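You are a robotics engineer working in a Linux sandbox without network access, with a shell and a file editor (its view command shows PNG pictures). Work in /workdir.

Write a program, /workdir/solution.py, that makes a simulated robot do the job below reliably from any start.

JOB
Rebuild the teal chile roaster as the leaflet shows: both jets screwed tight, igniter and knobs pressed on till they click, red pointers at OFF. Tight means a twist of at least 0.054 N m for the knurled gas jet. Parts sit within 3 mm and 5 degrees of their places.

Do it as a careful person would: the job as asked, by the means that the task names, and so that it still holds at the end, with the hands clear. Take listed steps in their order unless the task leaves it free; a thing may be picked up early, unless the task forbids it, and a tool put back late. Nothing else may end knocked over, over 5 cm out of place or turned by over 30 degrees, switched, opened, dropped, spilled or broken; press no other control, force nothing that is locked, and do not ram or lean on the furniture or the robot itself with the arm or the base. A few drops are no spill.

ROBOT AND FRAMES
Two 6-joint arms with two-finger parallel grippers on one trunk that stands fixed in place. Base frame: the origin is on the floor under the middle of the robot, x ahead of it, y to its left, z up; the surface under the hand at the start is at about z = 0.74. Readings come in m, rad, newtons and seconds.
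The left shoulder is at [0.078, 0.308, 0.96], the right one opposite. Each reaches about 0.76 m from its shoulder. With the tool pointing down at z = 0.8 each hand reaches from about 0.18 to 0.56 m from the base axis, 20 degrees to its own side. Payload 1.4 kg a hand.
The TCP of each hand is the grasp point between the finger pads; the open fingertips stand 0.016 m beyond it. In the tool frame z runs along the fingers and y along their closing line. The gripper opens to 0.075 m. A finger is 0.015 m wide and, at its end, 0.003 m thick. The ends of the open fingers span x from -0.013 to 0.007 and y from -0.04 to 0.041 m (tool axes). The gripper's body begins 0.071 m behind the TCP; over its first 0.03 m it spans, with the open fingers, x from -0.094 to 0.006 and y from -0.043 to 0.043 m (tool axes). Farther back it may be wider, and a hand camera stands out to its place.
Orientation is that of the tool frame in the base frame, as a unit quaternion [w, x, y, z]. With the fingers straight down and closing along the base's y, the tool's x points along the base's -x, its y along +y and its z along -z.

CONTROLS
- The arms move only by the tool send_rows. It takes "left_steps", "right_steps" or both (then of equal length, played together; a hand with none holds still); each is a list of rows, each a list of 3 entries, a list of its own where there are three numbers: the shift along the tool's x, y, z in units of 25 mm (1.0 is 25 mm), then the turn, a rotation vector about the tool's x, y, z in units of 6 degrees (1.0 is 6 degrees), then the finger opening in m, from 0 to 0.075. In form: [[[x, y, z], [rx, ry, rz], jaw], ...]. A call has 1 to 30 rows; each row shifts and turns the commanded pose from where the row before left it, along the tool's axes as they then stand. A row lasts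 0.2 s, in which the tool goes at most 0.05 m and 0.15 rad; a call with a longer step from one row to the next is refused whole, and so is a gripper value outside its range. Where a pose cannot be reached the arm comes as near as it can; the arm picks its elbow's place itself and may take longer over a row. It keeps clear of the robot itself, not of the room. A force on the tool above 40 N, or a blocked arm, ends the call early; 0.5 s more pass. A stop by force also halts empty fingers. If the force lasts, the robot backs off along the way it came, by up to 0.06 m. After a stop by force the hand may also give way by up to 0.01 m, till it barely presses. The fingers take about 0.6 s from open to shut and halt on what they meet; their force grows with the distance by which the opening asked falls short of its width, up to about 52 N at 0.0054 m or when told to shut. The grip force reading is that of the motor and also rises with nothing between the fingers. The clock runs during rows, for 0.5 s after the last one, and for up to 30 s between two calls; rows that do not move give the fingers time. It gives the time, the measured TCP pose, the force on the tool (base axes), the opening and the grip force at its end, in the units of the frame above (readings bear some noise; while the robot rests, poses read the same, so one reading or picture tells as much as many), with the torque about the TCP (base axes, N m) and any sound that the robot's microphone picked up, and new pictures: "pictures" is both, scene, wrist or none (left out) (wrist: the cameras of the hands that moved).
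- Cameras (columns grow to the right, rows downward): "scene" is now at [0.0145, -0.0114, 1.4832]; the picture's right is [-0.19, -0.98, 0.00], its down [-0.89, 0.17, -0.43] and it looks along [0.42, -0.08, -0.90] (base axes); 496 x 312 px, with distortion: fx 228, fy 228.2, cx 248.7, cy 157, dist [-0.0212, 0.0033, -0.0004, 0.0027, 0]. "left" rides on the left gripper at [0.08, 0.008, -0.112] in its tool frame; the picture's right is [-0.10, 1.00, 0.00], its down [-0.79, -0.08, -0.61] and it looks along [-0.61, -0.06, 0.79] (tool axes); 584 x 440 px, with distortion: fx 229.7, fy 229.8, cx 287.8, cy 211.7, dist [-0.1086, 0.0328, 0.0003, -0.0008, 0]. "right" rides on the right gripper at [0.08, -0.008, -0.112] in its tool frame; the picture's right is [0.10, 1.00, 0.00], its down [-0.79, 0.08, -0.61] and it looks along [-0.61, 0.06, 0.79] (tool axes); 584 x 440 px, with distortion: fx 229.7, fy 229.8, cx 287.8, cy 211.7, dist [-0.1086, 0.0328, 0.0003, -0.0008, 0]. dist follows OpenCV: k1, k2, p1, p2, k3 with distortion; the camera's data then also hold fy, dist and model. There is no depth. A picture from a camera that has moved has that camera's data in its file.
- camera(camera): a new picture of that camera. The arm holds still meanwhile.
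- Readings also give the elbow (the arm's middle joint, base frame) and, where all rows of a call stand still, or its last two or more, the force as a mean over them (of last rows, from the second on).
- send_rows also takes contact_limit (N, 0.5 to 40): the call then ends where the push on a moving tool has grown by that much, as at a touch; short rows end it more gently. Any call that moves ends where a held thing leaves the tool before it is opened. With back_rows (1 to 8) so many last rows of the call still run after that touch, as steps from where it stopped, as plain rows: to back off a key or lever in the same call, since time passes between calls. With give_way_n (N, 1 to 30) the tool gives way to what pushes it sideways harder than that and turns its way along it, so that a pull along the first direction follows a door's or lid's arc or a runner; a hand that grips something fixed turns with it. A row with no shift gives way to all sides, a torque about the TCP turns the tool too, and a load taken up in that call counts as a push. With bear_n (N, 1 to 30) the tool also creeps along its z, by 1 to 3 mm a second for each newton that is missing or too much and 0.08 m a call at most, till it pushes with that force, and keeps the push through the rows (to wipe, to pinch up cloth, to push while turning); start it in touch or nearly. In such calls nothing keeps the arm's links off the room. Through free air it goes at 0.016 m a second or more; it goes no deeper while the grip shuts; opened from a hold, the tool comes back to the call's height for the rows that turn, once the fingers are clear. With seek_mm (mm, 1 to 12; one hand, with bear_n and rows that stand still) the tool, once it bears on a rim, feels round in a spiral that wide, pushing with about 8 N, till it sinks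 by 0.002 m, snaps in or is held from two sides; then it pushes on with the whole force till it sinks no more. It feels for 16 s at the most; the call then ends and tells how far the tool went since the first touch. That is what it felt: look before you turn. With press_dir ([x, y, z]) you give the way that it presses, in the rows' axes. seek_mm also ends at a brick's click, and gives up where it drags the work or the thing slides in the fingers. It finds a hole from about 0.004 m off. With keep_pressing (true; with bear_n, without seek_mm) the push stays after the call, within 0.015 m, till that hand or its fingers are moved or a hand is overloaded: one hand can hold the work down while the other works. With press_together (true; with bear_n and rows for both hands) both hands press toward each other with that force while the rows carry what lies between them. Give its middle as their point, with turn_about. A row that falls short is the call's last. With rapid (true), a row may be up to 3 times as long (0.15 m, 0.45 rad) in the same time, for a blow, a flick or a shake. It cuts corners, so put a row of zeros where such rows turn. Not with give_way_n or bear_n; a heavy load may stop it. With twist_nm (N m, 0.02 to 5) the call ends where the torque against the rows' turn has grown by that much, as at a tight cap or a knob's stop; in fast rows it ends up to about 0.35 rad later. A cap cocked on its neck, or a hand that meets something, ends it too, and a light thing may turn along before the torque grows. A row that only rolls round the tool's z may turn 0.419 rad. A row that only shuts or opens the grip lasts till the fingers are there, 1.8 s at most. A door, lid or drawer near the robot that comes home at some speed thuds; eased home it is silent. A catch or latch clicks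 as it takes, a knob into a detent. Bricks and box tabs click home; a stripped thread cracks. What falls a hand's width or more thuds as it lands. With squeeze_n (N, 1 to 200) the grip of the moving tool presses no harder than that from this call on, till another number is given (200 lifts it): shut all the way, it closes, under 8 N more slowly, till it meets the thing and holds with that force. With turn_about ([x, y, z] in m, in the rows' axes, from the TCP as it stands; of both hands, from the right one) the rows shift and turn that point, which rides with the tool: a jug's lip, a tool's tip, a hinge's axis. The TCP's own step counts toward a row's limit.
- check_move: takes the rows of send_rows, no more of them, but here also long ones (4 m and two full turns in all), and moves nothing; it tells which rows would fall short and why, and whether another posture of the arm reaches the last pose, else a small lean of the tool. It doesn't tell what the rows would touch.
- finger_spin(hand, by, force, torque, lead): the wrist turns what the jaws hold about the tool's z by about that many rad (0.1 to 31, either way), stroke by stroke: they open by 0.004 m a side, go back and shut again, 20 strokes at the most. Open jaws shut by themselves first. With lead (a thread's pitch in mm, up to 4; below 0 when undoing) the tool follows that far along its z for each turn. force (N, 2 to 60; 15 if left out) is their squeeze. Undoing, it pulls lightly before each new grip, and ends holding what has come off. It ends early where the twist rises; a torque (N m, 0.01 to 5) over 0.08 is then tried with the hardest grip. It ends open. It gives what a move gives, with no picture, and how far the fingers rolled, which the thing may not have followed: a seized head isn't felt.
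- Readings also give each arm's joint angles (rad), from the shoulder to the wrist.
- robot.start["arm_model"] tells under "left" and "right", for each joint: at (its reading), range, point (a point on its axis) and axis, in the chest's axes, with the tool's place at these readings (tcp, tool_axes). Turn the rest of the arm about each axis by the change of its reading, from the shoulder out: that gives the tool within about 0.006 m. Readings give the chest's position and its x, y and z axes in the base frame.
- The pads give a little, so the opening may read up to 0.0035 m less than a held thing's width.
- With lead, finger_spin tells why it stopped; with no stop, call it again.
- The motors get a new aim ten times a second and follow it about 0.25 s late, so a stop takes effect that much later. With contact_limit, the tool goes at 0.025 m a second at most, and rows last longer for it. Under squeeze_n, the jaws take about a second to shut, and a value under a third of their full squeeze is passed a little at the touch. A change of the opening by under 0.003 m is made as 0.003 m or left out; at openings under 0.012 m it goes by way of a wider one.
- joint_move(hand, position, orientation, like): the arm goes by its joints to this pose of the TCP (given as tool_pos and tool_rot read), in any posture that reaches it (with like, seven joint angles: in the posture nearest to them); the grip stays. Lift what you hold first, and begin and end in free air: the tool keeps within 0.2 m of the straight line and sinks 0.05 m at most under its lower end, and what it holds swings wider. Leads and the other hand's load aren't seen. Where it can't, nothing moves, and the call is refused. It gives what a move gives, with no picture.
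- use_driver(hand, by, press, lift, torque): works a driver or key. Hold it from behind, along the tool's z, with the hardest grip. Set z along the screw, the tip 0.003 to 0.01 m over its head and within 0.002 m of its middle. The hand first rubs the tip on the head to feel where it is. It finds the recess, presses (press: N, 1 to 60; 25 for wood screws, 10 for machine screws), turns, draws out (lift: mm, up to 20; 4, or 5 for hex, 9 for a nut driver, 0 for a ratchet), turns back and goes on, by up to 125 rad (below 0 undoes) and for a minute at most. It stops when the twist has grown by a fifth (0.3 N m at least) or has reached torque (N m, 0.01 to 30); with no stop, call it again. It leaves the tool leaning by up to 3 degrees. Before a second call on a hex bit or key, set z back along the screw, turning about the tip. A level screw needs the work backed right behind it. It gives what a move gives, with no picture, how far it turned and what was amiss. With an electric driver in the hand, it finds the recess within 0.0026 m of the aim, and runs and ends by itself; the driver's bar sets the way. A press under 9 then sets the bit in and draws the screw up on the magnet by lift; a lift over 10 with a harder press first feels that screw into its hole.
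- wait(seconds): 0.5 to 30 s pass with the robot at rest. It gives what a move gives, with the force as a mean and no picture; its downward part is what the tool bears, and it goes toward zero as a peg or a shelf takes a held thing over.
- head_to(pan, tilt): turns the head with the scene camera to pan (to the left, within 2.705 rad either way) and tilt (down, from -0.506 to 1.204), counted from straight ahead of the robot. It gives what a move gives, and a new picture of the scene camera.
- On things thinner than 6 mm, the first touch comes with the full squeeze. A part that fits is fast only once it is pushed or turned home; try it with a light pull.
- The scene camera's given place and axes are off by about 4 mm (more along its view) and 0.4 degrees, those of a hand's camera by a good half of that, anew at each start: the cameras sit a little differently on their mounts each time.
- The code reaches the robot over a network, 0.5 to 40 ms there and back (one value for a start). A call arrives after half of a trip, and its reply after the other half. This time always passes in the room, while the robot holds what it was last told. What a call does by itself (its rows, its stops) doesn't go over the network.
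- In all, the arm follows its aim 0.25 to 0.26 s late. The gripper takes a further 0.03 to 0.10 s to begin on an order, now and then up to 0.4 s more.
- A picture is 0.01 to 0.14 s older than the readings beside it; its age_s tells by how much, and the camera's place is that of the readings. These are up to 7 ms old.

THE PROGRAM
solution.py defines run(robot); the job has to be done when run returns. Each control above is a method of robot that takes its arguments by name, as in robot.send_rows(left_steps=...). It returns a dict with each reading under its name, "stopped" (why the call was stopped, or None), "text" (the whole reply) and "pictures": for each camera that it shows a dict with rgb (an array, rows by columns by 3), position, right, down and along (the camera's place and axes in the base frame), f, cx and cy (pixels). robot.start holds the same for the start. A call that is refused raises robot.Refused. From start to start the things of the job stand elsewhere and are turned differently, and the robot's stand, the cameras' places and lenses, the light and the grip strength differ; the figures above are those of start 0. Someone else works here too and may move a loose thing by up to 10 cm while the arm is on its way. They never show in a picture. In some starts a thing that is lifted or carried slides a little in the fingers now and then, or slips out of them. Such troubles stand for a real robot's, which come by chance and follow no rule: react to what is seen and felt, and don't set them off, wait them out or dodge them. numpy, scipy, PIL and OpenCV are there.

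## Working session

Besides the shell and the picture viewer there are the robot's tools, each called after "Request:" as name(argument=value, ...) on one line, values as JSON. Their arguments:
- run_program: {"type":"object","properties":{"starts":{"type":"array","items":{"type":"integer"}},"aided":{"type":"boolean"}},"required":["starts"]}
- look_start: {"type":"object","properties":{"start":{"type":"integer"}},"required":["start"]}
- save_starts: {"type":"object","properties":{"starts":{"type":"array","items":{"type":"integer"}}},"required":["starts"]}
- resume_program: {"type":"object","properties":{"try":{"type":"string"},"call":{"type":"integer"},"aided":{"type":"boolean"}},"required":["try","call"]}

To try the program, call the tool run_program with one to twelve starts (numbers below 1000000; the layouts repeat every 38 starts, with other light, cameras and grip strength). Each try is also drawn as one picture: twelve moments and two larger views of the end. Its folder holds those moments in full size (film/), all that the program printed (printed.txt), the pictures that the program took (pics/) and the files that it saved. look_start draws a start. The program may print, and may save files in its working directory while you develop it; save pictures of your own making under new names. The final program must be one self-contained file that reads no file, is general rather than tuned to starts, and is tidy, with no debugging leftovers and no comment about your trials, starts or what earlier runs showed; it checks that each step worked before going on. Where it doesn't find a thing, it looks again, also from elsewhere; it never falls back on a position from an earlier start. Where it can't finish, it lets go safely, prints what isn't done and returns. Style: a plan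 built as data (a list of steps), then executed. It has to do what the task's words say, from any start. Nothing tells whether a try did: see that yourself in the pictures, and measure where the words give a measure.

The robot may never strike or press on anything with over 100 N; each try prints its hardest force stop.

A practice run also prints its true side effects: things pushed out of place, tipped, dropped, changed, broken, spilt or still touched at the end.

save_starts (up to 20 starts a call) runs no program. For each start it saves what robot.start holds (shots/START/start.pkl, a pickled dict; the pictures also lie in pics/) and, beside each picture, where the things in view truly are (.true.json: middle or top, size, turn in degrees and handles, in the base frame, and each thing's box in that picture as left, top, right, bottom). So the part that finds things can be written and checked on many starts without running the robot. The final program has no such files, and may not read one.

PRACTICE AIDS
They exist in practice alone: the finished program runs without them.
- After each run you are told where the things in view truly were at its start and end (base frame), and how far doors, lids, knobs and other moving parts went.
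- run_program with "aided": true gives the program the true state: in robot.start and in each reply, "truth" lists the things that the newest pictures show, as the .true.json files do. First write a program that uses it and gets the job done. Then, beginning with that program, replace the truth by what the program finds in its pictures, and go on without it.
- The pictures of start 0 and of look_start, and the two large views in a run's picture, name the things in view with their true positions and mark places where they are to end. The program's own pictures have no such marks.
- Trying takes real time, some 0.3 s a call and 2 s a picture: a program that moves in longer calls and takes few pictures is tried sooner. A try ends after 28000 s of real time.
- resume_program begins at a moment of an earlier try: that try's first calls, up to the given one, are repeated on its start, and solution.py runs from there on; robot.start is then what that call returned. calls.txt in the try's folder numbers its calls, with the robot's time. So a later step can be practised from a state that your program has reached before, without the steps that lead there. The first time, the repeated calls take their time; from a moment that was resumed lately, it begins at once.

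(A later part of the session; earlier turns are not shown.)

```bash
cd /workdir; cat src/54_parts.py src/82_route.py src/90_plan.py src/95_run.py
```

```text
# --------------------------------------------------------------- the parts
# A part's frame has its origin under its middle, as it sits on the roaster.

ROUND = 15    # a round part is taken to look the same after every turn of so many degrees
LEANS = range(-20, 56, 5)
CLEAR = {BLACK: 0.3, RED: 0.1, WOOD: 0.22}    # the contrast at which a mark is taken to be seen


@dataclass(eq=False)
class Grip:
    poses: np.ndarray    # of the hand, in the part's frame
    width: float
    opening: int
    squeeze: int = 200
    risk: float = 0.0    # what it costs on top, if the hold is poor
    backoff: float = 0.0    # so far the fingers come and go along their length, if the part overhangs them

    def fits(self, width):
        return abs(width - self.width) < 3.5

    def way_out(self, grasp, height):
        """The poses through which the open hand leaves a grasp, up to that height."""
        back = grasp @ at(0, 0, -self.backoff)
        return [back, drawn_back(back, max(0, height - (back - grasp)[2, 3]))]


def pinches(point, yaws=(0,), leans=LEANS):
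    return np.array([pinch(point, yaw, lean) for yaw in yaws for lean in leans])


def table_pinches(rest, places, yaws, leans, gap=1.7):
    """Grasps on a part that lies so, with the fingertips just off the table."""
    return inv(rest) @ np.vstack([pinches((x, y, gap), yaws, leans) for x, y in places])


def plate(corners):
    """A black piece that stands in the x-z plane."""
    return Hull(BLACK, [(x, y, z) for x, z in corners for y in (-3.65, 3.65)])


def lying(radius, middle):
    return at(-middle, 0, radius) @ ALONG_X


def headings(rest, period, step):
    """The distinct attitudes of a part that rests so and, upright, has this symmetry."""
    return [at(0, 0, 0, yaw) @ rest for yaw in range(0, period if abs(rest[2, 2]) > 0.9 else 360, step)]


@dataclass(eq=False)
class Kind(Model):
    name: str
    shape: list
    grips: list
    lift: float                 # so far above its seat, it is clear of it
    count: int = 1
    weight: float = 0.0         # N
    symmetry: int = ROUND
    marks: int = 0              # so many of its last solids tell how it is turned
    play: float = 2.0           # so far off its seat, it still goes in
    rim: float = 5.0            # so far above its seat it rests if it does not
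    steady: bool = False        # whether it stays put if it is let go up there
    aside: float = 0.0          # so far beside its seat, it stands out against what is behind it
    enough: float = 1.2         # how much outline and colour together prove it to be there
    rests: tuple = (np.eye(4),)    # the ways in which it lies on flat ground
    homes: tuple = ()           # its places in the stand
    spare_turns: tuple = ()     # turns at which a seat can hold it between two grasps

    def __post_init__(self):
        super().__init__(self.name, self.shape)
        self.turns = np.array([at(0, 0, 0, yaw) for yaw in range(0, 360, self.symmetry)])
        self.surface = points_on(self.shape, 6)
        self.radius = int(norm(self.surface[:, :2]).max())
        self.lean = 2.5 + 150 / norm(self.surface).max()    # so aslant it may seem on its seat

    def best_turn(self, shot, pose):
        """The pose turned about the part's own axis to where its marks stand out, and whether they do."""
        poses = pose @ np.array([at(0, 0, 0, yaw) for yaw in np.arange(-0.5, 0.5, 1 / 180) * self.symmetry])
        contrast = np.zeros(len(poses))
        for mark in self.shape[len(self.shape) - self.marks:]:
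            inside, around = (shot.sample(shot.bands, shot.project(carry(poses, points)))[..., mark.colour]
                              for points in (mark.core(), halo(mark)))
            contrast += np.maximum(0, inside.mean(1) - np.percentile(around, 80, axis=1)) / CLEAR[mark.colour]
        return (poses[contrast.argmax()], True) if contrast.max() > 1 else (pose, not self.marks)

    def rest_like(self, pose):
        """The way of lying that this pose comes close to, if any."""
        return next((rest for rest in self.rests if rest[2, :3] @ pose[2, :3] > 0.87), None)

    def in_view(self, shot, pose, pixels=0):
        """Whether a picture shows most of the part, and at least so large."""
        points = carry(pose, self.surface)
        return (norm(pose[:3, 3] - shot.eye) < 420 and np.ptp(shot.project(points), axis=0).max() > pixels
                and shot.sees(points, self.shape).mean() > 0.62)


@dataclass(eq=False)
class Part:
    kind: Kind
    pose: np.ndarray
    doubtful: bool = False    # whether it may lie in another way than one picture suggested
    misses: int = 0           # how often the fingers have failed to close on it


UPRIGHT, ROLLED, FALLEN = np.eye(4), lying(7.3, 6), lying(6, 19)
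FLAT = [at(0, 38 * sign, 3.65) @ frame(w=(sign * np.pi / 2, 0, 0)) for sign in (1, -1)]
JET = Kind(
    "gas jet", [Tube(BRASS, 7.6, 0, 11.8), cone(BRASS, (7.4, 11.8), (2, 15.4)), Tube(BLACK, 3, -0.1, 0)],
    [Grip(pinches((0, 0, 3.5)), 13.7, 25, 25),
     Grip(table_pinches(ROLLED, [(0, 0)], (0, 180), range(-30, 56, 5), 3.5), 13.7, 25, 25, risk=20)],
    lift=9, count=2, play=1.5, enough=1.1, rests=[UPRIGHT, ROLLED],
    homes=[at(x, 110, 22) for x in (-23, 23)])
IGNITER = Kind(
    "igniter", [Tube(WHITE, 6.3, 10, 29), Tube(WHITE, 2.9, 29, 31.5), Tube(BRASS, 2.7, 0, 10)],
    [Grip(table_pinches(FALLEN, [(-3, y) for y in (-2, 0, 2)], (75, 90, 105, 255, 270, 285), (0, 20, 40)),
          31.5, 42, 25),
     Grip(table_pinches(FALLEN, [(x, 0) for x in (-5, 0, 6)], (0, 180), range(-30, 56, 5)), 10.6, 19, 40),
     Grip(pinches((0, 0, 14), leans=range(-45, 56, 5)), 10.6, 26, 40)],
    lift=12, play=1.5, rim=7, aside=24, rests=[UPRIGHT, FALLEN], homes=[at(0, 60, 13)])
BURNER = Kind(
    "burner body", [Tube(METAL, 56.6, 18, 24), Tube(METAL, 49.9, 0, 18), Tube(METAL, 35, 24, 28, 31),
                    Tube(METAL, 14.5, 24, 37), Tube(METAL, 9.5, 37, 43),
                    *(Tube(BLACK, 3.1, 24, 24.3, pose=at(0, y, 0)) for y in (22, -22))],
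    [Grip(pinches((0, 0, 26), range(0, 180, 10)), 28.6, 44),
     Grip(pinches((0, 0, 38.5), range(0, 180, 10), range(60, 80, 4)), 18.5, 36)],
    lift=20, weight=2.3, symmetry=180, marks=2, steady=True)
LARGE_RING = Kind(
    "large flame ring", [Tube(BRASS, 56.6, -0.5, 13.5, 37.2)],
    [Grip(pinches((0, 46.6, 5.5), (0, 180)), 19.2, 34)], lift=10, weight=4.0, steady=True)
LARGE_COVER = Kind(
    "large flame cover", [Tube(BLACK, 60, 7.6, 9.8, 30), Tube(BLACK, 35, 0, 7.6, 32)],
    [Grip(pinches((0, 45, 3), (0, 180)), 30.2, 44)], lift=10, weight=2.5, steady=True)
SMALL_RING = Kind(
    "small flame ring", [Tube(BRASS, 19.1, 0.4, 15.1, 12.3)],
    [Grip(pinches((0, 0, 4)), 35.8, 46)], lift=12, weight=0.8, rim=6, steady=True)
SMALL_COVER = Kind(
    "small flame cover", [Tube(BLACK, 22, 8, 12.6), Tube(BLACK, 9.5, 0, 8)],
    [Grip(pinches((0, 0, 3)), 42.6, 56)], lift=11, weight=0.8, rim=6, steady=True, aside=85)
SUPPORT = Kind(
    "pan support", [plate([(-11.5, 0), (11.5, 0), (11.5, 69.5), (-11.5, 69.5)]),
                    plate([(11.5, 48), (20.5, 58), (20.5, 69.5), (11.5, 69.5)]),
                    plate([(20.5, 58), (50, 64), (50, 69.5), (20.5, 69.5)]),
                    plate([(-11.5, 69.5), (-4, 69.5), (-4, 77), (-11.5, 77)])],
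    [Grip(pinches((0, 0, 24), (0, 180), range(-30, 46, 5)), 7.6, 24),
     Grip(np.vstack([table_pinches(rest, [(0, 0)], (90, 270), range(-30, 56, 5)) for rest in FLAT]),
          23, 36, risk=20, backoff=18)],
    lift=20, count=4, weight=0.6, symmetry=360, play=1.8, rim=16, rests=FLAT,
    homes=[at(0, y, 6) for y in (11, -29, -69, -109)], spare_turns=(0, 180))
KNOB = Kind(
    "gas knob", [Tube(WHITE, 19.8, 0, 13.5), box(WHITE, (-17.7, 17.7), (-5.5, 5.5), (13.5, 27.5)),
                 box(RED, (2.5, 15.5), (-1.5, 1.5), (27.5, 27.8))],
    [Grip(pinches((0, 0, 4), range(0, 360, 15)), 38.6, 54), Grip(pinches((0, 0, 16), (0, 180)), 10.9, 28)],
    lift=18, count=2, weight=0.3, symmetry=360, marks=1, rim=14)
HANDLE_PLACE = at(141.3, 0, 26.2)
HANDLE = Model("handle", [Tube(WOOD, 9.7, -28, 28, pose=ALONG_X), Tube(WOOD, 7, -30.7, 30.7, pose=ALONG_X)])
SCREEN = Kind(
    "roasting screen", [Tube(METAL, 101.6, 2.5, 4.1, 93.5), Tube(METAL, 99, 0.8, 6, 96.6),
                        Tube(WOOD, 9.7, -29, 29, pose=HANDLE_PLACE @ ALONG_X)],
    # Its handle is pinched from end to end, so that it cannot swing down between the pads.
    [Grip(np.array([HANDLE_PLACE @ hand_pose((0, 0, 0), yaw, lean) @ at(-10.5, 0, -5)
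                    for yaw in (90, 270) for lean in range(-10, 56, 5)]), 61.4, 75)],
    lift=9, weight=2.3, symmetry=360, marks=1, enough=1.42, spare_turns=(90, 180, 270))
RIM = Model("rim", SCREEN.shape[:2])
KINDS = (SCREEN, LARGE_COVER, LARGE_RING, BURNER, SUPPORT, SMALL_COVER, KNOB, SMALL_RING, IGNITER, JET)


# ----------------------------------------------------- planning the grasps

EXTRA_MOVE = 25.0    # the cost of setting a part down once more
CRAMPED, HOPELESS = 50.0, 200.0


def hand_costs(arm, poses, opening, relief):
    """What it costs to bring the open hand down to each of these poses."""
    lean = np.degrees(np.arccos(np.clip(-poses[..., 2, 2], -1, 1)))
    gaze = np.degrees(np.arccos(np.clip(poses[..., 2, :3] @ (0.54, 0, -0.84), -1, 1)))
    cost = (arm.strain(poses) + 0.5 * np.minimum(arm.strain(drawn_back(poses, 25)), 100)
            + 0.15 * lean + 0.3 * np.maximum(0, gaze - 80))
    for pose in arm.failures:
        cost += np.interp(norm(carry(poses, HAND_CORNERS) - carry(pose, HAND_CORNERS)).max(-1), (20, 45), (30, 0))
    near = (cost < np.inf) & (lean < 74)
    tips, rest = hand_points(opening)
    for points, margin, room, price in ((tips, 1, 1.5, 100), (tips, 2, 0, 2), (tips, 4, 0, 0.5),
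                                        (rest, 4, 3, 30), (rest, 9, 15, 0.5)):
        lack = np.maximum(0, room - relief.clearance(poses[near], points, margin))
        cost[near] += price * np.minimum(lack, 10)
    return np.where(near, cost, np.inf)


class Route:
    """The cheapest way of a part to its seat, if need be with a new grasp on the way."""

    def __init__(self, bench, part, step):
        self.part, self.kind, self.arm = part, part.kind, bench.carrier
        self.relief = bench.relief(without=part)
        self.ways = list(itertools.product(bench.arms, self.kind.grips))
        self.stations = [bench.roaster @ step.seat]
        self.solve()
        if self.cost > EXTRA_MOVE + 10:
            self.stations += self.spare_seats(bench) + self.spare_places(bench)
            self.solve()

    def spare_seats(self, bench):
        others = [other.pose for other in bench.loose if other is not self.part]
        return [seat @ at(0, 0, 0, turn) for seat in bench.free_seats(self.kind)
                if all(norm((seat - pose)[:3, 3]) > 20 for pose in others)
                for turn in self.kind.spare_turns]

    def spare_places(self, bench):
        """Poses on bare table near the robot."""
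        radius, rest = self.kind.radius, self.kind.rest_like(self.part.pose)
        places = grid((380, 0), (160, 420), 20).reshape(-1, 3) + (0, 0, TABLE)
        places = places[(self.relief.height(places, radius + 25) == TABLE) & (places[:, 0] > 180 + radius)]
        if len(places) == 0 or rest is None:
            return []
        crowding = sum(self.relief.height(places, radius + more) > TABLE for more in (50, 80))
        merit = -abs(places[:, 0] - 300) - abs(abs(places[:, 1]) - 200) / 2 - 60 * crowding
        return [frame(places[k]) @ attitude for k in best_apart(places, merit, 120, 5)
                for attitude in headings(rest, self.kind.symmetry, 30)]

    def costs(self, arm, grip, pose, grasps, relief):
        """Rows for the part's equal turns, and columns for the grasps."""
        return grip.risk + hand_costs(arm, pose @ self.kind.turns[:, None] @ grasps, grip.opening, relief)

    def solve(self):
        """Find what it costs to go on from each station, and from that the best next move."""
        tables = [np.array([self.costs(arm, grip, station, grip.poses, self.relief).min(0)
                            for station in self.stations]) for arm, grip in self.ways]
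        onward = np.r_[0, np.full(len(self.stations) - 1, np.inf)]
        for _ in range(4):
            after = [(1.5 * table + onward[:, None]).min(0) for table in tables]
            again = np.min([(table + then).min(1) for table, then in zip(tables, after)], 0)
            onward = np.minimum(onward, again + EXTRA_MOVE)
        if self.arm and self.arm.load:
            self.choose_station(onward)
        else:
            self.choose_grasp(after)

    def choose_grasp(self, after):
        options, self.cramped = [], True
        for (arm, grip), then in zip(self.ways, after):
            first = self.costs(arm, grip, self.part.pose, grip.poses, self.relief)
            cost = first + then
            self.cramped &= not np.any((first < CRAMPED + grip.risk) & (cost < HOPELESS))
            turn, grasp = np.unravel_index(cost.argmin(), cost.shape)
            options.append((cost.min(), arm, grip, self.kind.turns[turn] @ grip.poses[grasp]))
        self.cost, self.arm, self.grip, self.grasp = min(options, key=lambda option: option[0])

    def choose_station(self, onward):
        """Where to set the part down as it now sits in the hand, and at which of its equal turns."""
        cost = np.array([self.costs(self.arm, self.arm.hold, station, inv(self.arm.held)[None], self.relief)
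                         for station in self.stations])[..., 0] * 1.5 + onward[:, None]
        station, turn = np.unravel_index(cost.argmin(), cost.shape)
        self.cost, self.final = cost.min(), station == 0
        self.station = self.stations[station] @ self.kind.turns[turn]


RAKE = Grip(np.array([at(-gap, 0, 7) @ frame(w=(0, np.radians(tilt), 0)) @ pinch((9, 0, 0), yaw, lean)
                      for gap in (3, 5, 7) for tilt in (0, 10) for yaw in (90, 270) for lean in (-15, 0, 15, 30)]),
            0, 18)


def plan_rake(bench, part):
    """Cost, arm, first pose and pull of the best way to roll a lying part to where it can be taken."""
    kind, relief, options = part.kind, bench.relief(without=part), []
    middle = carry(part.pose, kind.shape[0].core().mean(0))
    ground = at(*middle[:2], middle[2] - kind.radius, yaw_of(part.pose @ inv(ALONG_X)))
    for arm, heading in itertools.product(bench.arms, (60, 75, 90, 105, 120, 240, 255, 270, 285, 300)):
        way = (ground @ at(0, 0, 0, heading))[:3, 0]
        starts = np.vstack([ground @ at(x, 0, 0, heading) @ RAKE.poses for x in (-6, 0, 6)])
        lead = np.tile(carry(RAKE.poses, PADS[:3, 3][None])[:, 0, 0], 3)
        first = hand_costs(arm, starts, RAKE.opening, relief) + 3 * lead + 0.1 * abs(heading % 180 - 90)
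        worst = 0
        for length in (8, 13, 20, 30, 42) if first.min() < 2 * HOPELESS else ():
            pull = frame(length * way)
            worst = np.maximum(worst, hand_costs(arm, pull @ starts, RAKE.opening, relief))
            cost = first + worst + min(
                hand_costs(arm, pull @ part.pose @ grip.poses, grip.opening, relief).min() for grip in kind.grips)
            options.append((cost.min() - 0.1 * length, arm, starts[cost.argmin()], pull))
    return min(options, key=lambda option: option[0], default=(np.inf, None, None, None))


# ---------------------------------------------------------------- the plan

@dataclass(eq=False)
class Step:
    name: str
    kind: Kind
    seat: np.ndarray
    fasten: object = None


def slot(angle):
    return at(0, 0, 0, angle) @ at(101.65, 0, 1, 180)


PLAN = [
    Step("screw in the left gas jet", JET, at(*STUDS[0], 3), screw),
    Step("screw in the right gas jet", JET, at(*STUDS[1], 3), screw),
    Step("press in the igniter", IGNITER, at(*SOCKET, 2), press),
    Step("set the burner body over the jets", BURNER, at(0, 0, 0)),
    Step("set on the large flame ring", LARGE_RING, at(0, 0, 24)),
    Step("set on the large flame cover", LARGE_COVER, at(0, 0, 32)),
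    Step("set on the small flame ring", SMALL_RING, at(0, 0, 36)),
    Step("set on the small flame cover", SMALL_COVER, at(0, 0, 44)),
    Step("put in the back left pan support", SUPPORT, slot(45)),
    Step("put in the back right pan support", SUPPORT, slot(315)),
    Step("put in the front left pan support", SUPPORT, slot(135)),
    Step("put in the front right pan support", SUPPORT, slot(225)),
    Step("press on the left knob", KNOB, at(*STEMS[0], 3), press),
    Step("press on the right knob", KNOB, at(*STEMS[1], 3), press),
    Step("lay the screen on the supports", SCREEN, at(0, 0, 70.5, -90)),
]


# ---------------------------------------------------------- doing the plan

PATIENCE = 10    # troubles that one piece of work may meet


def get_bearings(bench):
    bench.find_landmarks()
    for arm in bench.arms:
        bench.place_lens(arm)
        bench.survey_roaster(arm)


def seat_part(bench, step):
    for _ in range(12):
        (deliver if bench.carrier else fetch)(bench, step)
        if step in bench.fitted:
            return
    raise Trouble(f"the {step.kind.name} does not get nearer to its seat")


def recover(bench, trouble):
    """After a trouble: stop pushing, see what the hands still hold, and lift them clear."""
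    for arm in bench.arms:
        arm.bias = np.zeros(6)
        if arm.pose[2, 3] > 930 and not arm.load:
            continue
        arm.relax()
        if arm.load and not arm.hold.fits(arm.width):
            bench.lose(arm.load.kind, arm.pose @ arm.held)
            arm.load = None
        arm.weight = arm.load.kind.weight if arm.load else 0.0
        if not arm.load and arm.jaw == 0:
            arm.grip(arm.width + 12)
        arm.line((raised if arm.load else drawn_back)(arm.pose, 30))
    if isinstance(trouble, Unseen):
        arm = bench.carrier or bench.nearer_arm(bench.roaster[:3, 3])
        try:
            bench.survey_roaster(arm)
        except Unseen:
            bench.survey_roaster(bench.other(arm))


def persist(bench, work, *arguments):
    """Do a piece of work, and after a trouble go on with it from where things then stand."""
    trouble = None
    for _ in range(PATIENCE):
        try:
            if trouble:
                recover(bench, trouble)
            return work(bench, *arguments)
        except (Trouble, bench.robot.Refused) as error:
            note("TROUBLE", str(error))
            trouble = error
    raise Trouble(str(trouble))


def stand_back(bench):
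    """Put back what a hand still holds, and take both hands out of the way."""
    if bench.carrier:
        put_back(bench)
    for arm in bench.arms:
        bench.park(arm)


def run(robot):
    bench, todo = Bench(robot), list(PLAN)
    try:
        for work in (get_bearings, bring_roaster, Bench.survey_parts):
            persist(bench, work)
        for step in PLAN:
            persist(bench, seat_part, step)
            if step.fasten:
                persist(bench, step.fasten, step)
            todo.remove(step)
    except Trouble as trouble:
        print(f"Stopped, because {trouble}. Not done:", *(step.name for step in todo), sep="\n- ")
    try:
        persist(bench, stand_back)
    except Trouble as trouble:
        print(f"The hands are not out of the way, because {trouble}.")
```

```bash
cd /workdir; cat src/70_arm.py src/52_models.py; python tools/lg.py 53 37 2 107 135 | cut -c1-200
```

```text
# ------------------------------------------------------------------ an arm

TRAVEL_HEIGHT = 845.0    # nothing of the hand or its load goes lower between two places
EASY_BEND = 0.85         # an elbow that is bent less reads badly and may stall
TRUNK = (170, 860)       # the hand is kept ahead of this x or above this z
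DITHER = np.outer([1, -0.85, 0.7, -0.55, 0.4, -0.25, 0.1, 0], [12, 16, -16, 16, 16, 16]) / 1000


class Arm:
    """Moves one arm between true poses, through its joint angles."""

    def __init__(self, robot, side, calibration):
        self.robot, self.side, self.calibration = robot, side, calibration
        self.sign = np.sign(SHOULDER[side][1])
        self.take(robot.start)
        self.mount = inv(forward(side, self.q)[0]) @ camera_pose(robot.start["pictures"][side])
        self.lens_shift = np.zeros(3)
        self.command = self.q     # the joint angles last asked for
        self.bias = np.zeros(6)   # by how much they lead the readings at rest
        self.jaw = 75.0           # the opening asked for
        self.load = None          # the part in the hand
        self.hold = None          # the grip that holds it
        self.held = np.eye(4)     # its pose in the tool frame
        self.weight = 0.0         # how much of it the arm bears
        self.adrift = False       # whether rows fell short, which leaves the command unknown
        self.clicks = 0
        self.failures = []        # poses of the hand that did not work

    def take(self, reply):
        read = frame(1000 * np.array(reply[self.side + "_tool_pos"]))
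        w, x, y, z = reply[self.side + "_tool_rot"]
        read[:3, :3] = Rotation.from_quat([x, y, z, w]).as_matrix()
        self.reply, self.q = reply, inverse(self.side, read)
        self.width = 1000 * reply[self.side + "_width"]

    @property
    def pose(self):
        return self.calibration.pose(self.side, self.q)

    def heading(self, point):
        return np.degrees(np.arctan2(*(point - SHOULDER[self.side])[1::-1]))

    def angles(self, poses, least_bend=LOW[2]):
        return self.calibration.angles(self.side, poses, least_bend)

    def strain(self, poses):
        """A cost for each pose that grows near the arm's limits and is infinite beyond them."""
        q = self.angles(poses, 0.0)
        margin = np.minimum(q - LOW, HIGH - q).min(-1)
        bend = np.minimum(q[..., 2], inverse(self.side, poses)[..., 2])
        room = (carry(poses, HAND_CORNERS)[..., ::2] - TRUNK).max(-1).min(-1)
        cost = (100 * np.maximum(0, 1.05 - bend) ** 2 + 300 * np.maximum(0, 0.22 - margin) ** 2
                + 0.1 * np.maximum(0, 25 - room) ** 2 + 20 * np.maximum(0, -2.0 - q[..., 1]))
        return np.where((margin > 0.03) & (bend > LOW[2]) & (room > 5), cost, np.inf)

    def aim(self, pose, force=(0, 0, 0), least_bend=LOW[2]):
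        """The joint angles to ask for, for the hand to carry its load at a pose and push so."""
        q = np.clip(self.angles(pose, least_bend), LOW, HIGH)
        lift = np.array([0, 0, self.weight])
        wrench = np.r_[lift + force, np.cross(pose[:3, :3] @ self.held[:3, 3], lift)]
        return q + self.bias + forward(self.side, q)[1].T @ wrench / STIFFNESS

    def overshoot(self, poses, force):
        """The poses that have to be asked for, for the hand to push so at each of these."""
        return np.reshape([self.calibration.pose(self.side, self.aim(pose, force)) for pose in poses], (-1, 4, 4))

    def rows(self, path):
        """The argument of a call with one row for each set of joint angles."""
        poses = np.array([forward(self.side, q)[0] for q in (self.command, *path)])
        steps = inv(poses[:-1]) @ poses[1:]
        turns = Rotation.from_matrix(steps[:, :3, :3]).as_rotvec(degrees=True)
        return {self.side + "_steps": [[shift.tolist(), turn.tolist(), self.jaw / 1000]
                                       for shift, turn in zip(steps[:, :3, 3] / 25, turns / 6)]}

    def can_follow(self, path):
        """Whether the robot finds a path clear of itself."""
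        path = np.array(path)[np.linspace(0, len(path) - 1, 30).round().astype(int)]
        return "fall short" not in self.robot.check_move(**self.rows(path))["text"]

    def play(self, path, **options):
        path = np.clip(path, LOW - 0.03, HIGH + 0.01)
        for piece in np.split(path, range(30, len(path), 30)):
            self.take(self.robot.send_rows(**self.rows(piece), **options))
            self.command = self.q if self.reply["stopped"] else piece[-1]
            self.clicks += any(sound in self.reply["text"] for sound in ("snap", "click"))
            self.adrift |= "out of reach" in self.reply["text"]
            if why := self.reply["stopped"]:
                raise (Blocked if "blocked" in why else Trouble)(f"the {self.side} arm stopped: {why}")
            if "meet the other arm" in self.reply["text"]:
                self.anchor()
                raise Blocked("the arms are in each other's way")
        if self.adrift:
            self.anchor()

    def anchor(self):
        """Command the pose where the hand is."""
        position, orientation, like = (self.reply[f"{self.side}_{name}"]
                                       for name in ("tool_pos", "tool_rot", "joint angles"))
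        self.command = self.q
        with suppress(self.robot.Refused):
            self.take(self.robot.joint_move(hand=self.side, position=position, orientation=orientation, like=like))
            self.adrift = False

    def paced(self, path, pace):
        """Rows through these joint angles at up to so many mm a row, easing in and out."""
        path = np.array([self.command, *path])
        poses = [forward(self.side, q)[0] for q in path]
        steps = np.array([twist(b, a) for a, b in zip(poses, poses[1:])])
        costs = np.max([norm(steps[:, :3]), 320 * norm(steps[:, 3:]),
                        250 * abs(np.diff(path, axis=0)).max(1)], 0) / pace
        marks = np.r_[0, np.cumsum(costs + 1e-6)]
        count = int(np.ceil(marks[-1])) + 2
        speeds = np.minimum(1, np.minimum(np.arange(count), np.arange(count)[::-1]) * 0.4 + 0.3)
        times = np.cumsum(speeds) / speeds.sum() * marks[-1]
        return np.transpose([np.interp(times, marks, joint) for joint in path.T])

    def follow(self, path, pace=40.0):
        self.play(self.paced(path, pace))

    def straight(self, start, end):
        """Joint angles along a line. Where it rises, the elbow is not stretched further."""
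        lower = min(start, end, key=lambda pose: pose[2, 3])
        upright = norm(twist(end, start)[:2]) < 3
        least_bend = min(EASY_BEND, self.angles(lower)[2] - 0.15) if upright else 0
        step = twist(end, start)
        count = int(max(norm(step[:3]) / 15, norm(step[3:]) / 0.06)) + 1
        return [self.aim(nudge(start, step * k / count), least_bend=max(LOW[2], least_bend))
                for k in range(1, count + 1)]

    def line(self, *poses, pace=25.0):
        self.follow([q for ends in zip((self.pose, *poses), poses) for q in self.straight(*ends)], pace)

    def outline(self):
        """Points on the hand and its load, in the tool frame. The load may turn between the pads."""
        load = [carry(pivoted(self.held, angle), self.load.kind.surface) for angle in (-25, 0, 25) if self.load]
        return np.vstack([*hand_points(round(self.width)), *load])

    def way_to(self, pose, relief):
        """A path straight up, across above everything on the way, and straight down to the pose."""
        points, floor = self.outline(), TRAVEL_HEIGHT

        def aloft(T):
            return raised(T, max(0, floor - carry(T, points)[:, 2].min()))

        def eased(T):
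            return self.calibration.pose(self.side, self.angles(aloft(T), EASY_BEND))

        for floor in np.arange(floor, 1000, 12):
            q0, q1 = self.angles(eased(self.pose)), self.angles(eased(pose))
            across = np.array([eased(self.calibration.pose(self.side, q))
                               for q in np.linspace(q0, q1, int(abs(q1 - q0).max() / 0.05) + 2)])
            if relief.clearance(across, points, 22).min() > 20:
                break
        return (self.straight(self.pose, aloft(self.pose)) + [self.aim(T) for T in across]
                + self.straight(aloft(pose), pose))

    def shake(self, q, size=1.0):
        """Ask for these joint angles, and shake the joints' friction off."""
        lead = self.paced([q], 20)[:-1] if abs(q - self.command).max() > 0.025 else []
        self.play([*lead, *q + size * DITHER])

    def settle(self, pose, within=0.6, tries=4, point=(0, 0, 0)):
        """Correct until a point of the hand is in place."""
        for k in range(tries):
            self.shake(self.aim(pose))
            lag = np.clip(self.angles(pose), LOW, HIGH) - self.q
            self.bias = np.clip(self.bias + (0.5 if k else 0.8) * lag, -0.08, 0.08)
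            error = carry(pose, point) - carry(self.pose, point)
            if norm(error[:2]) < within and abs(error[2]) < 2 * within:
                break

    def relax(self):
        """Stop pushing and carrying, so that the arm does not spring when it lets go."""
        self.weight = 0.0
        self.follow([self.q + self.bias], 20)

    def grip(self, opening, **options):
        self.jaw = float(np.clip(opening, 0, 75))
        self.play([self.command], **options)

    def shoot(self, bodies):
        picture = self.robot.camera(camera=self.side)["pictures"][self.side]
        self.q = inverse(self.side, camera_pose(picture) @ inv(self.mount))
        self.calibration.moved_to(self.side, self.q)
        shot = Shot(picture, None)
        self.locate(shot, bodies)
        return shot

    def locate(self, shot, bodies):
        """Give a shot the camera's pose and the bodies in view, as they are known by now."""
        hand = self.pose
        shot.pose = hand @ frame(self.lens_shift) @ self.mount
        shot.bodies = [(hand_shape(round(self.width)), hand), *bodies]

    def spread_at(self, point):
        """The covariance with which the camera tells the pose of a thing at this point."""
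        return self.calibration.spread(self.calibration.sensitivity(self.side, self.q, point))


# ------------------------------------------------- finding things in pictures

def halo(solid, attitude=np.eye(4)):
    """Points around a solid, where its colour should have ended."""
    points = carry(attitude, solid.points(5))
    low, size = points.min(0), np.ptp(points, axis=0)
    rim = outline(shadow(points) * (1, 1, 0), size.max() / 6)
    margin = 3 + 0.3 * size[2] + 0.05 * size[:2].min()
    return rim[:, :3] + margin * np.cross(rim[:, 3:], (0, 0, 1)) + (0, 0, low[2] + size[2] / 2)


class Model:
    """A shape to look for. Its first solid is the one that tells most."""

    swell = 0.5    # pixels

    def __init__(self, name, shape):
        self.name, self.shape = name, shape
        self.cores = {}
        for colour in dict.fromkeys(solid.colour for solid in shape):
            points = np.vstack([solid.core() for solid in shape if solid.colour == colour])
            self.cores[colour] = np.random.default_rng(0).permutation(points)[:60]

    def measure(self, shot, pose, reach):
        """Points on the outline, and how far and how clearly the picture shows it beside them."""
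        eye, own, others = carry(inv(pose), shot.eye), [(self.shape, pose)], shot.others(self.shape)
        step = 2.5 * norm(eye) / shot.focal[0]
        edges = carry_edges(pose, np.vstack([solid.edges(eye, step) for solid in self.shape]))
        edges = edges[shot.sees(edges[:, :3], self.shape, pose, slack=0.2)]
        if len(edges) < 6:
            raise Unseen(f"the {self.name} is out of view")
        pixels, normals = edge_normals(shot, edges)
        left, right = (cast(own, shot.eye, shot.rays(pixels + k * normals))[1] for k in (1, -1))
        outward, inside = normals * np.where(left < right, -1, 1)[:, None], np.minimum(left, right)
        behind = cast(own + others, shot.eye, shot.rays(pixels + 2 * outward))[1]
        keep = (left != right) & ~((inside == BLACK) & np.isin(behind, (BLACK, FINGER)))
        if keep.sum() < 6:
            raise Unseen(f"the {self.name} is hidden")
        edges, pixels, outward, inside, behind = (a[keep] for a in (edges, pixels, outward, inside, behind))
        profile = edge_profiles(shot, shot.bands, pixels, outward, reach)
        rise = profile[:, 5:-1] - profile[:, 1:-5]
        response = np.where(behind < inside, 1, -1)[:, None] * rise[np.arange(len(edges)), :,
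                                                                     np.minimum(inside, behind)]
        return edges[:, :3], pixels, outward, *best_peaks(response + 0.3 * abs(rise[..., BLACK]), reach)

    def likeness(self, shot, attitude, places=np.zeros((1, 3))):
        """How well the colours in a picture suit this attitude at each of many places."""
        def share(colour, points):
            like, seen = shot.likeness_at(colour, places[:, None] + points)
            return like.sum(1) / np.maximum(seen.sum(1), 0.6 * len(points))

        first, *others = (share(colour, carry(attitude, points))
                          for colour, points in self.cores.items())
        return first + 0.3 * sum(others) - share(self.shape[0].colour, halo(self.shape[0], attitude))

    def guesses(self, shot, attitudes, places, count):
        """The likeliest poses among these attitudes at these places."""
        colour, poses, scores = self.shape[0].colour, [], []
        for attitude in attitudes:
            probes = places[:, None] + carry(attitude, self.cores[colour][:8])
            likely = places[shot.likeness_at(colour, probes)[0].mean(1) > 0.25]
            if len(likely):
                scores.append(self.likeness(shot, attitude, likely))
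                poses.append(attitude + np.pad(likely[..., None], ((0, 0), (0, 1), (3, 0))))
        if not poses:
            return []
        scores, poses = np.concatenate(scores), np.concatenate(poses)
        apart = 4 + 0.15 * np.ptp(self.cores[colour], axis=0).max()
        return [poses[k] for k in best_apart(poses[:, :3, 3], scores, apart, count) if scores[k] > 0.4]


class Landmark(Model):
    """A wooden thing that lies on the table and helps to calibrate the arms."""

    level = TABLE

    def candidates(self, shot, guess, reach, step, turns, count):
        places = grid(guess[:2, 3], reach, step).reshape(-1, 3) + (0, 0, TABLE)
        return self.guesses(shot, [at(0, 0, 0, yaw_of(guess) + a) for a in turns], places, count)


BOARD_TOP = 6.0
BOARD = Landmark("board", [box(WOOD, (-150, 150), (-137.5, 137.5), (0, BOARD_TOP))])
STAND = Landmark("stand", [box(WOOD, (-42.5, 42.5), (-135, 135), (0, 22))])
# Other people's things lie to the left of the board: low ones first, then tall ones.
KEEP_OUT = [box(WOOD, (-190, 250), (141, 400), (0, 45)), box(WOOD, (-190, 250), (177, 400), (0, 195))]


##### 053_start37
#107 sight roaster s0.72 n209 (3.3 -1.2 -3.4 | 0.5 -0.2 0.1) 4.19 | err (-4.1 1.8 0.0 | 0.0 0.0 -0.2)
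#107 sight board s0.89 n175 (-0.1 0.1 -0.0 | -0.0 0.1 -0.0) 0.45 
#107 again large flame cover (495.0 369.7 747.0 | yaw -0.3 tilt 0.1) s0.68 n224 | err [-3. 4.7 1. ] tilt 0
#107 again burner body (678.3 215.6 746.4 | yaw -19.5 tilt 0.1) s0.90 n139 | err [-2.8 4.7 0.9] tilt 0 dyaw -0.5
#107 again small flame cover (527.0 259.8 745.9 | yaw 0.1 tilt 0.0) s0.92 n53 | err [-3.1 4.8 -0.1] tilt 0
#107 again gas knob (440.8 263.5 746.0 | yaw -34.6 tilt 0.0) s0.71 n81 | err [-4.3 4.6 -0. ] tilt 0 dyaw 0.4
#107 again gas knob (381.5 180.3 740.1 | yaw -102.8 tilt 0.1) s0.80 n67 | err [-4.5 3.4 0.1] tilt 0 dyaw 2.2
#107 stock large flame ring (644.0 372.7 745.3 | yaw 0.1 tilt 0.4) s0.79 n86 1.78 | err [-3. 5.7 -0.7] tilt 0
#107 ===== seat_part put in the back left pan support real 312 cpu 13
#107 route 30.00 right (445.6 -323.9 746.0 | yaw -0.5 tilt 0.0) (447.1 -323.9 786.0 | yaw -179.1 tilt 0.0)
#111 sight stand s0.95 n259 (-0.1 -1.8 -0.2 | 0.1 0.4 -0.1) 2.05 
#111 again pan support (443.0 -322.9 746.0 | yaw 0.6 tilt 0.3) s0.99 n172 | err [-2.7 -1.9 0.4] tilt 0 dyaw 0.6
#116 reached (-0.7 0.5 -0.0 | 0.1 -0.0 0.0)
#117 gripped 7.50 7.60 (-0.3 0.3 0.4 | 0.0 -0.0 0.0)
#118 station 25.01 False (277.0 71.1 801.0 | yaw -39.2 tilt 0.0)
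#120 INJECTED pan support (277.5 70.3 871.3 | yaw 0.3 tilt 0.1) -> [277.2 82.8 872.2]
#122 TROUBLE the right arm stopped: the held thing left the tool (injected)
#124 station 25.01 False (277.0 71.1 801.0 | yaw -39.2 tilt 0.0)
#127 sight roaster s0.89 n288 (3.2 -2.7 1.0 | 0.7 -0.0 0.0) 8.53 | err (-3.9 1.5 0.0 | 0.0 0.0 -0.2)
#127 sight board s0.97 n163 (1.5 -0.8 1.1 | 0.3 0.2 -0.2) 4.10 
#128 ** check_move every row is in reach
#131 sight roaster s0.53 n385 (-3.3 -0.9 -3.1 | 0.1 1.2 -0.6) 10.16 | err (-4.2 1.4 0.0 | 0.0 0.0 -0.3)
#132 load pan support (283.1 66.4 833.8 | yaw -39.1 tilt 19.2) s0.28 n39 (-14.3 0.0 -3.0 | -0.0 -19.3 -0.0) | err [-14.4 9.2 31.5] rel [-9.7 8.6 31.5] true [-52.2 54.5 6.5] tilt 9 dyaw -0.1
```

```bash
cd /workdir; python tools/lg.py 53 37 1 133 280 | grep -v poised | cut -c1-170 | head -60; cat tools/nv.py
```

```text
##### 053_start37
#138 lowered (-4.1 3.8 26.6 | 0.9 0.7 0.2) 26.58 w7.5 bend 1.18
#145 lowered (-3.0 2.9 24.8 | 1.2 1.0 0.3) 24.85 w7.5 bend 1.19
#152 lowered (-4.2 4.2 23.3 | 0.8 0.2 0.1) 23.26 w7.5 bend 1.19
#159 lowered (-5.7 5.7 20.7 | 1.5 1.7 0.2) 20.70 w7.5 bend 1.19
#166 lowered (-7.4 7.2 17.9 | 2.0 1.3 0.1) 17.92 w7.5 bend 1.22
#173 lowered (-7.3 6.4 18.6 | 2.2 1.9 0.2) 18.56 w7.5 bend 1.21
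#180 lowered (-7.5 7.0 18.8 | 1.5 2.2 -0.2) 18.81 w7.5 bend 1.18
#185 ** check_move every row is in reach
#189 load pan support s0.27 n47 (10.4 0.0 -2.5 | 0.0 23.7 -0.0) | err [-12.4 8.4 11.1] rel [-8. 7.8 11.1] true [-55.1 55.8 0.5] tilt 4 dyaw 0.5
#195 lowered (-8.9 7.5 19.3 | 2.1 2.2 0.2) 19.30 w7.5 bend 1.20
#202 lowered (-8.3 6.4 20.4 | 2.6 3.0 0.3) 20.43 w7.5 bend 1.20
#209 lowered (-9.7 7.7 20.6 | 1.5 1.9 -0.1) 20.59 w7.5 bend 1.19
#216 lowered (-7.6 7.4 23.1 | 2.3 2.7 0.2) 23.05 w7.5 bend 1.18
#224 lowered (-9.5 7.5 20.7 | 1.6 1.4 0.1) 20.69 w7.5 bend 1.20
#231 lowered (-8.5 5.9 21.3 | 2.3 2.5 0.3) 21.30 w7.5 bend 1.20
#238 lowered (-8.4 7.7 21.2 | 1.4 2.0 -0.2) 21.22 w7.5 bend 1.18
#245 lowered (-7.4 8.0 21.2 | 1.5 2.4 0.2) 21.22 w7.5 bend 1.17
#252 lowered (-8.8 6.4 21.7 | 2.5 1.8 -0.1) 21.72 w7.5 bend 1.22
#255 sight roaster s0.07 n197 (-1.5 0.2 -0.1 | -0.1 0.2 0.2) 0.83 | err (-143.3 267.4 0.0 | 0.0 0.0 -54.4)
#256 ** check_move every row is in reach
#263 ** send_rows stopped in row 3 (right hand): the force on the tool passed its limit at 40 N (the readings are from after the stop); the commanded pose is now the meas
#263 TROUBLE the right arm stopped: stopped in row 3 (right hand): the force on the tool passed its limit at 40 N (the readings are from after the stop); the commanded po
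#265 station 25.01 False (277.0 70.8 801.0 | yaw 140.6 tilt 0.0)
#266 ** send_rows stopped in row 21 (right hand): the held thing left the tool; the commanded pose is now the measured one
#266 TROUBLE the right arm stopped: stopped in row 21 (right hand): the held thing left the tool; the commanded pose is now the measured one
#271 TROUBLE GIVEN UP Overtime()
#271 ===== stand_back real 1047 cpu 19
#272 ===== seat_part put in the back right pan support real 1052 cpu 19
#275 sight roaster s0.04 n373 (-5.2 4.3 -1.8 | 0.8 0.8 -0.2) 12.27 | err (-136.0 80.1 0.0 | 0.0 0.0 -42.4)
#275 missing pan support truly [ 547. -540. 784.] 143.0 0
#275 missing pan support truly [410. -78. 839.] -177.0 0
#275 missing pan support truly [ 499. -604. 784.] 143.0 0
#275 missing pan support truly [ 474. -635. 784.] 143.0 0
#275 missing small flame ring truly [360. 324. 747.] 103.0 0
#275 again gas knob s0.73 n60 | err [-4. 3.8 0. ] tilt 0 dyaw 2.7
#275 route 0.00 right (444.5 -284.2 746.0 | yaw -0.8 tilt 0.0) (446.0 -284.2 786.0 | yaw 90.0 tilt 0.0)
#279 again pan support s0.27 n94 | err [ 62.7 -200. -54.7] rel [ 146.4 -352.2 -54.7] true [-57.6 57.8 0.5] tilt 0 dyaw -12.5
#279 TROUBLE the pan support is not where it was
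"""nv.py run start out n1,n2.. [tagprefix] [half] : crops of fits"""
import sys; sys.path.insert(0,'/workdir/tools')
from dr import *
def model_of(tag): return next((m for m in (*KINDS,*LANDMARKS) if tag.endswith(m.name)),None)
def view(items,out,half=45,scale=5,cols=4,plain=False):
    ims=[];lab=[]
    for n in items:
        m=model_of(n['tag']); s=reshot(n); c=carry(n['pose'],middle(m)) if isinstance(m,Kind) else n['pose'][:3,3]
        if plain: ims.append(crop(big(s,scale),s,c,half,scale)[...,::-1]); lab.append('')
        ims.append(crop(wire(s,m.shape,n['pose'],scale,step=1.5),s,c,half,scale)[...,::-1]); lab.append(f"#{n['n']} {n['tag']}")
    cv2.imwrite('/workdir/v/'+out,mont(ims,cols,1,lab))
def pickn(run,start,calls,pre=('inspect','load','again')):
    return [n for n in notes(run,start) if n['n'] in calls and n['tag'].startswith(pre)]
if __name__=='__main__':
    a=sys.argv; half=int(a[5]) if len(a)>5 else 45
    view(pickn(int(a[1]),'start'+a[2],list(map(int,a[3].split(','))),tuple(a[4].split(',')) if len(a)>4 else ('inspect','load','again')),'a.png',half,max(1,round(200/half)),plain=len(a)>6)
```

```bash
cd /workdir; cat tools/raw.py; ls runs/053_start37 runs/053_start37/film; sed -n 245,268p runs/053_start37/calls.txt | cut -c1-200; grep -n "" runs/053_start37/printed.txt | head
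```

```text
import sys; sys.path.insert(0,'/workdir/tools')
from dr import *
def raw(run,start,a,b,side='right'):
    L=pickle.load(open(f'/workdir/runs/{run:03d}_start{start}/log.pkl','rb'))
    for i in range(a-1,b):
        name,k,r=L[i]
        if side+'_tool_pos' not in r: print(i+1,name); continue
        w,x,y,z=r[side+'_tool_rot']; T=frame(1000*np.array(r[side+'_tool_pos'])); T[:3,:3]=Rotation.from_quat([x,y,z,w]).as_matrix()
        print(i+1,name[:6],'t%.1f'%r['time_s'],T[:3,3],'z',np.round(T[:2,2]*57.3,1),'F',r[side+'_wrist_force'],'M',r[side+'_torque'],'w%.1f'%(1000*r[side+'_width']),k or '',r.get('stopped') or '')
if __name__=='__main__': raw(*map(int,sys.argv[1:5]),*sys.argv[5:])
runs/053_start37:
calls.txt
film
film.png
log.pkl
log.txt
notes.pkl
pics
printed.txt
solution.py

runs/053_start37/film:
00_0s.png
01_72s.png
02_156s.png
03_253s.png
04_487s.png
05_754s.png
06_1040s.png
07_1177s.png
08_1299s.png
09_1342s.png
10_1385s.png
11_1435s.png
245 443.6 s send_rows
246 444.7 s send_rows
247 447.2 s send_rows
248 449.3 s send_rows
249 451.4 s send_rows
250 453.5 s send_rows
251 455.7 s send_rows
252 457.8 s send_rows
253 461.8 s send_rows
254 463.9 s send_rows
255 463.9 s camera
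256 464.4 s check_move
257 470.8 s send_rows
258 471.5 s send_rows
259 471.5 s camera
260 478.1 s send_rows
261 481.0 s send_rows
262 483.1 s send_rows
263 484.2 s send_rows
264 485.3 s send_rows
265 486.6 s send_rows
266 491.8 s send_rows
267 492.9 s send_rows
268 493.8 s send_rows
```

```bash
cd /workdir/tools; python raw.py 53 37 243 270 | cut -c1-200; python - <<'E'
import cv2,numpy as np
ims=[cv2.imread(f'/workdir/runs/053_start37/film/{n}') for n in ('03_253s.png','04_487s.png','05_754s.png')]
print(ims[0].shape)
cv2.imwrite('/workdir/v/a.png',np.hstack(ims))
E
```

```text
243 send_r t439.3 [278.6  80.3 864.4] z [0.1 1.4] F [-6.0, 5.8, -0.1] M [0.0, 0.07, 0.01] w7.5  
244 send_r t441.4 [278.8  80.3 863.9] z [0.1 1.6] F [-12.0, -2.8, -0.1] M [0.04, 0.04, -0.09] w7.5  
245 send_r t443.6 [278.4  80.4 863.6] z [0.1 1.4] F [-4.9, 6.2, 3.0] M [-0.03, 0.12, 0.0] w7.5  
246 send_r t444.7 [278.1  79.9 864.6] z [-0.1  1.3] F [-7.0, 2.2, -3.4] M [0.1, 0.11, 0.01] w7.5  
247 send_r t447.2 [277.6  79.  864.7] z [0.7 2.3] F [-5.2, 6.4, -0.9] M [0.07, 0.04, 0.0] w7.5  
248 send_r t449.3 [277.4  78.7 864.7] z [0.6 2.2] F [-5.3, 6.1, -1.8] M [0.05, 0.01, -0.01] w7.5  
249 send_r t451.4 [276.8  78.1 864.7] z [0.7 2.5] F [-7.4, 3.1, -1.8] M [0.13, -0.01, 0.05] w7.5  
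250 send_r t453.5 [277.   78.3 865. ] z [0.6 2.4] F [-5.2, 6.0, -2.2] M [0.05, 0.08, 0.04] w7.5  
251 send_r t455.7 [276.8  78.1 864.8] z [0.7 2.5] F [-6.3, 4.7, -1.4] M [0.12, 0.06, 0.02] w7.5  
252 send_r t457.8 [276.7  77.9 864.2] z [0.6 2.5] F [-6.1, 6.1, 1.6] M [0.02, 0.05, 0.02] w7.5  
253 send_r t461.8 [ 398.7 -300.8  859.6] z [-8.5  2.7] F [0.5, 13.1, 19.5] M [-0.29, -0.35, 1.61] w9.2  
254 send_r t463.9 [ 398.6 -300.8  859.6] z [-8.5  3.1] F [-6.0, 12.3, 17.3] M [-0.19, -0.47, 1.56] w9.2  
255 camera
256 check_move
257 send_r t470.8 [ 398.7 -300.9  859.9] z [-8.5  3.1] F [-6.5, 12.8, 17.4] M [-0.16, -0.45, 1.59] w9.2  
258 send_r t471.5 [ 398.7 -301.   859.9] z [-8.5  3.1] F [-6.7, 12.3, 17.5] M [-0.19, -0.48, 1.56] w9.2  
259 camera
260 send_r t478.1 [ 398.8 -301.2  860.1] z [-8.5  3.1] F [-6.3, 12.3, 17.7] M [-0.05, -0.44, 1.56] w9.2  
261 send_r t481.0 [ 400.3 -301.1  856.4] z [-8.4  3.7] F [-5.8, 12.7, 32.9] M [-0.28, -0.57, 1.9] w10.9  
262 send_r t483.1 [ 399.6 -301.3  852.7] z [-8.6  4.4] F [-6.1, 13.1, 35.5] M [-0.39, -0.84, 1.85] w11.6  
263 send_r t484.2 [ 396.7 -296.3  862.1] z [-8.6  5.4] F [-1.6, 2.5, 6.9] M [-0.34, -0.56, 1.28] w8.5  stopped in row 3 (right hand): the force on the tool passed its limit at 40 N (the readings are f
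264 send_r t485.3 [ 397.4 -296.5  861.9] z [-8.4  5.2] F [-1.9, 2.9, 6.8] M [-0.3, -0.62, 1.34] w8.5  
265 send_r t486.6 [ 396.7 -295.5  864.6] z [-9.1  4.2] F [-12.6, 2.9, -8.9] M [-0.38, -0.34, 1.32] w8.2  
266 send_r t491.8 [328.5  82.3 867.6] z [ 2.6 -2.3] F [-0.4, 0.0, 0.5] M [-0.1, -0.06, -0.01] w0.0  stopped in row 21 (right hand): the held thing left the tool; the commanded pose is now the measured
267 send_r t492.9 [327.8  82.1 868. ] z [ 2.7 -2.4] F [0.5, -0.1, -0.8] M [-0.02, 0.01, -0.03] w0.0  
268 send_r t493.8 [327.7  82.1 868.2] z [ 2.7 -2.4] F [-0.3, -2.2, -0.1] M [0.02, 0.0, 0.01] w11.9  
269 send_r t495.1 [328.5  83.1 899.6] z [ 2.8 -2.1] F [-1.6, -3.2, -2.4] M [0.03, -0.02, -0.01] w11.9  
270 send_r t501.6 [ 251.3 -452.9  962.8] z [ 7.5 -8.9] F [3.3, -1.3, 1.6] M [0.03, 0.09, 0.03] w11.9  
(400, 640, 3)
```

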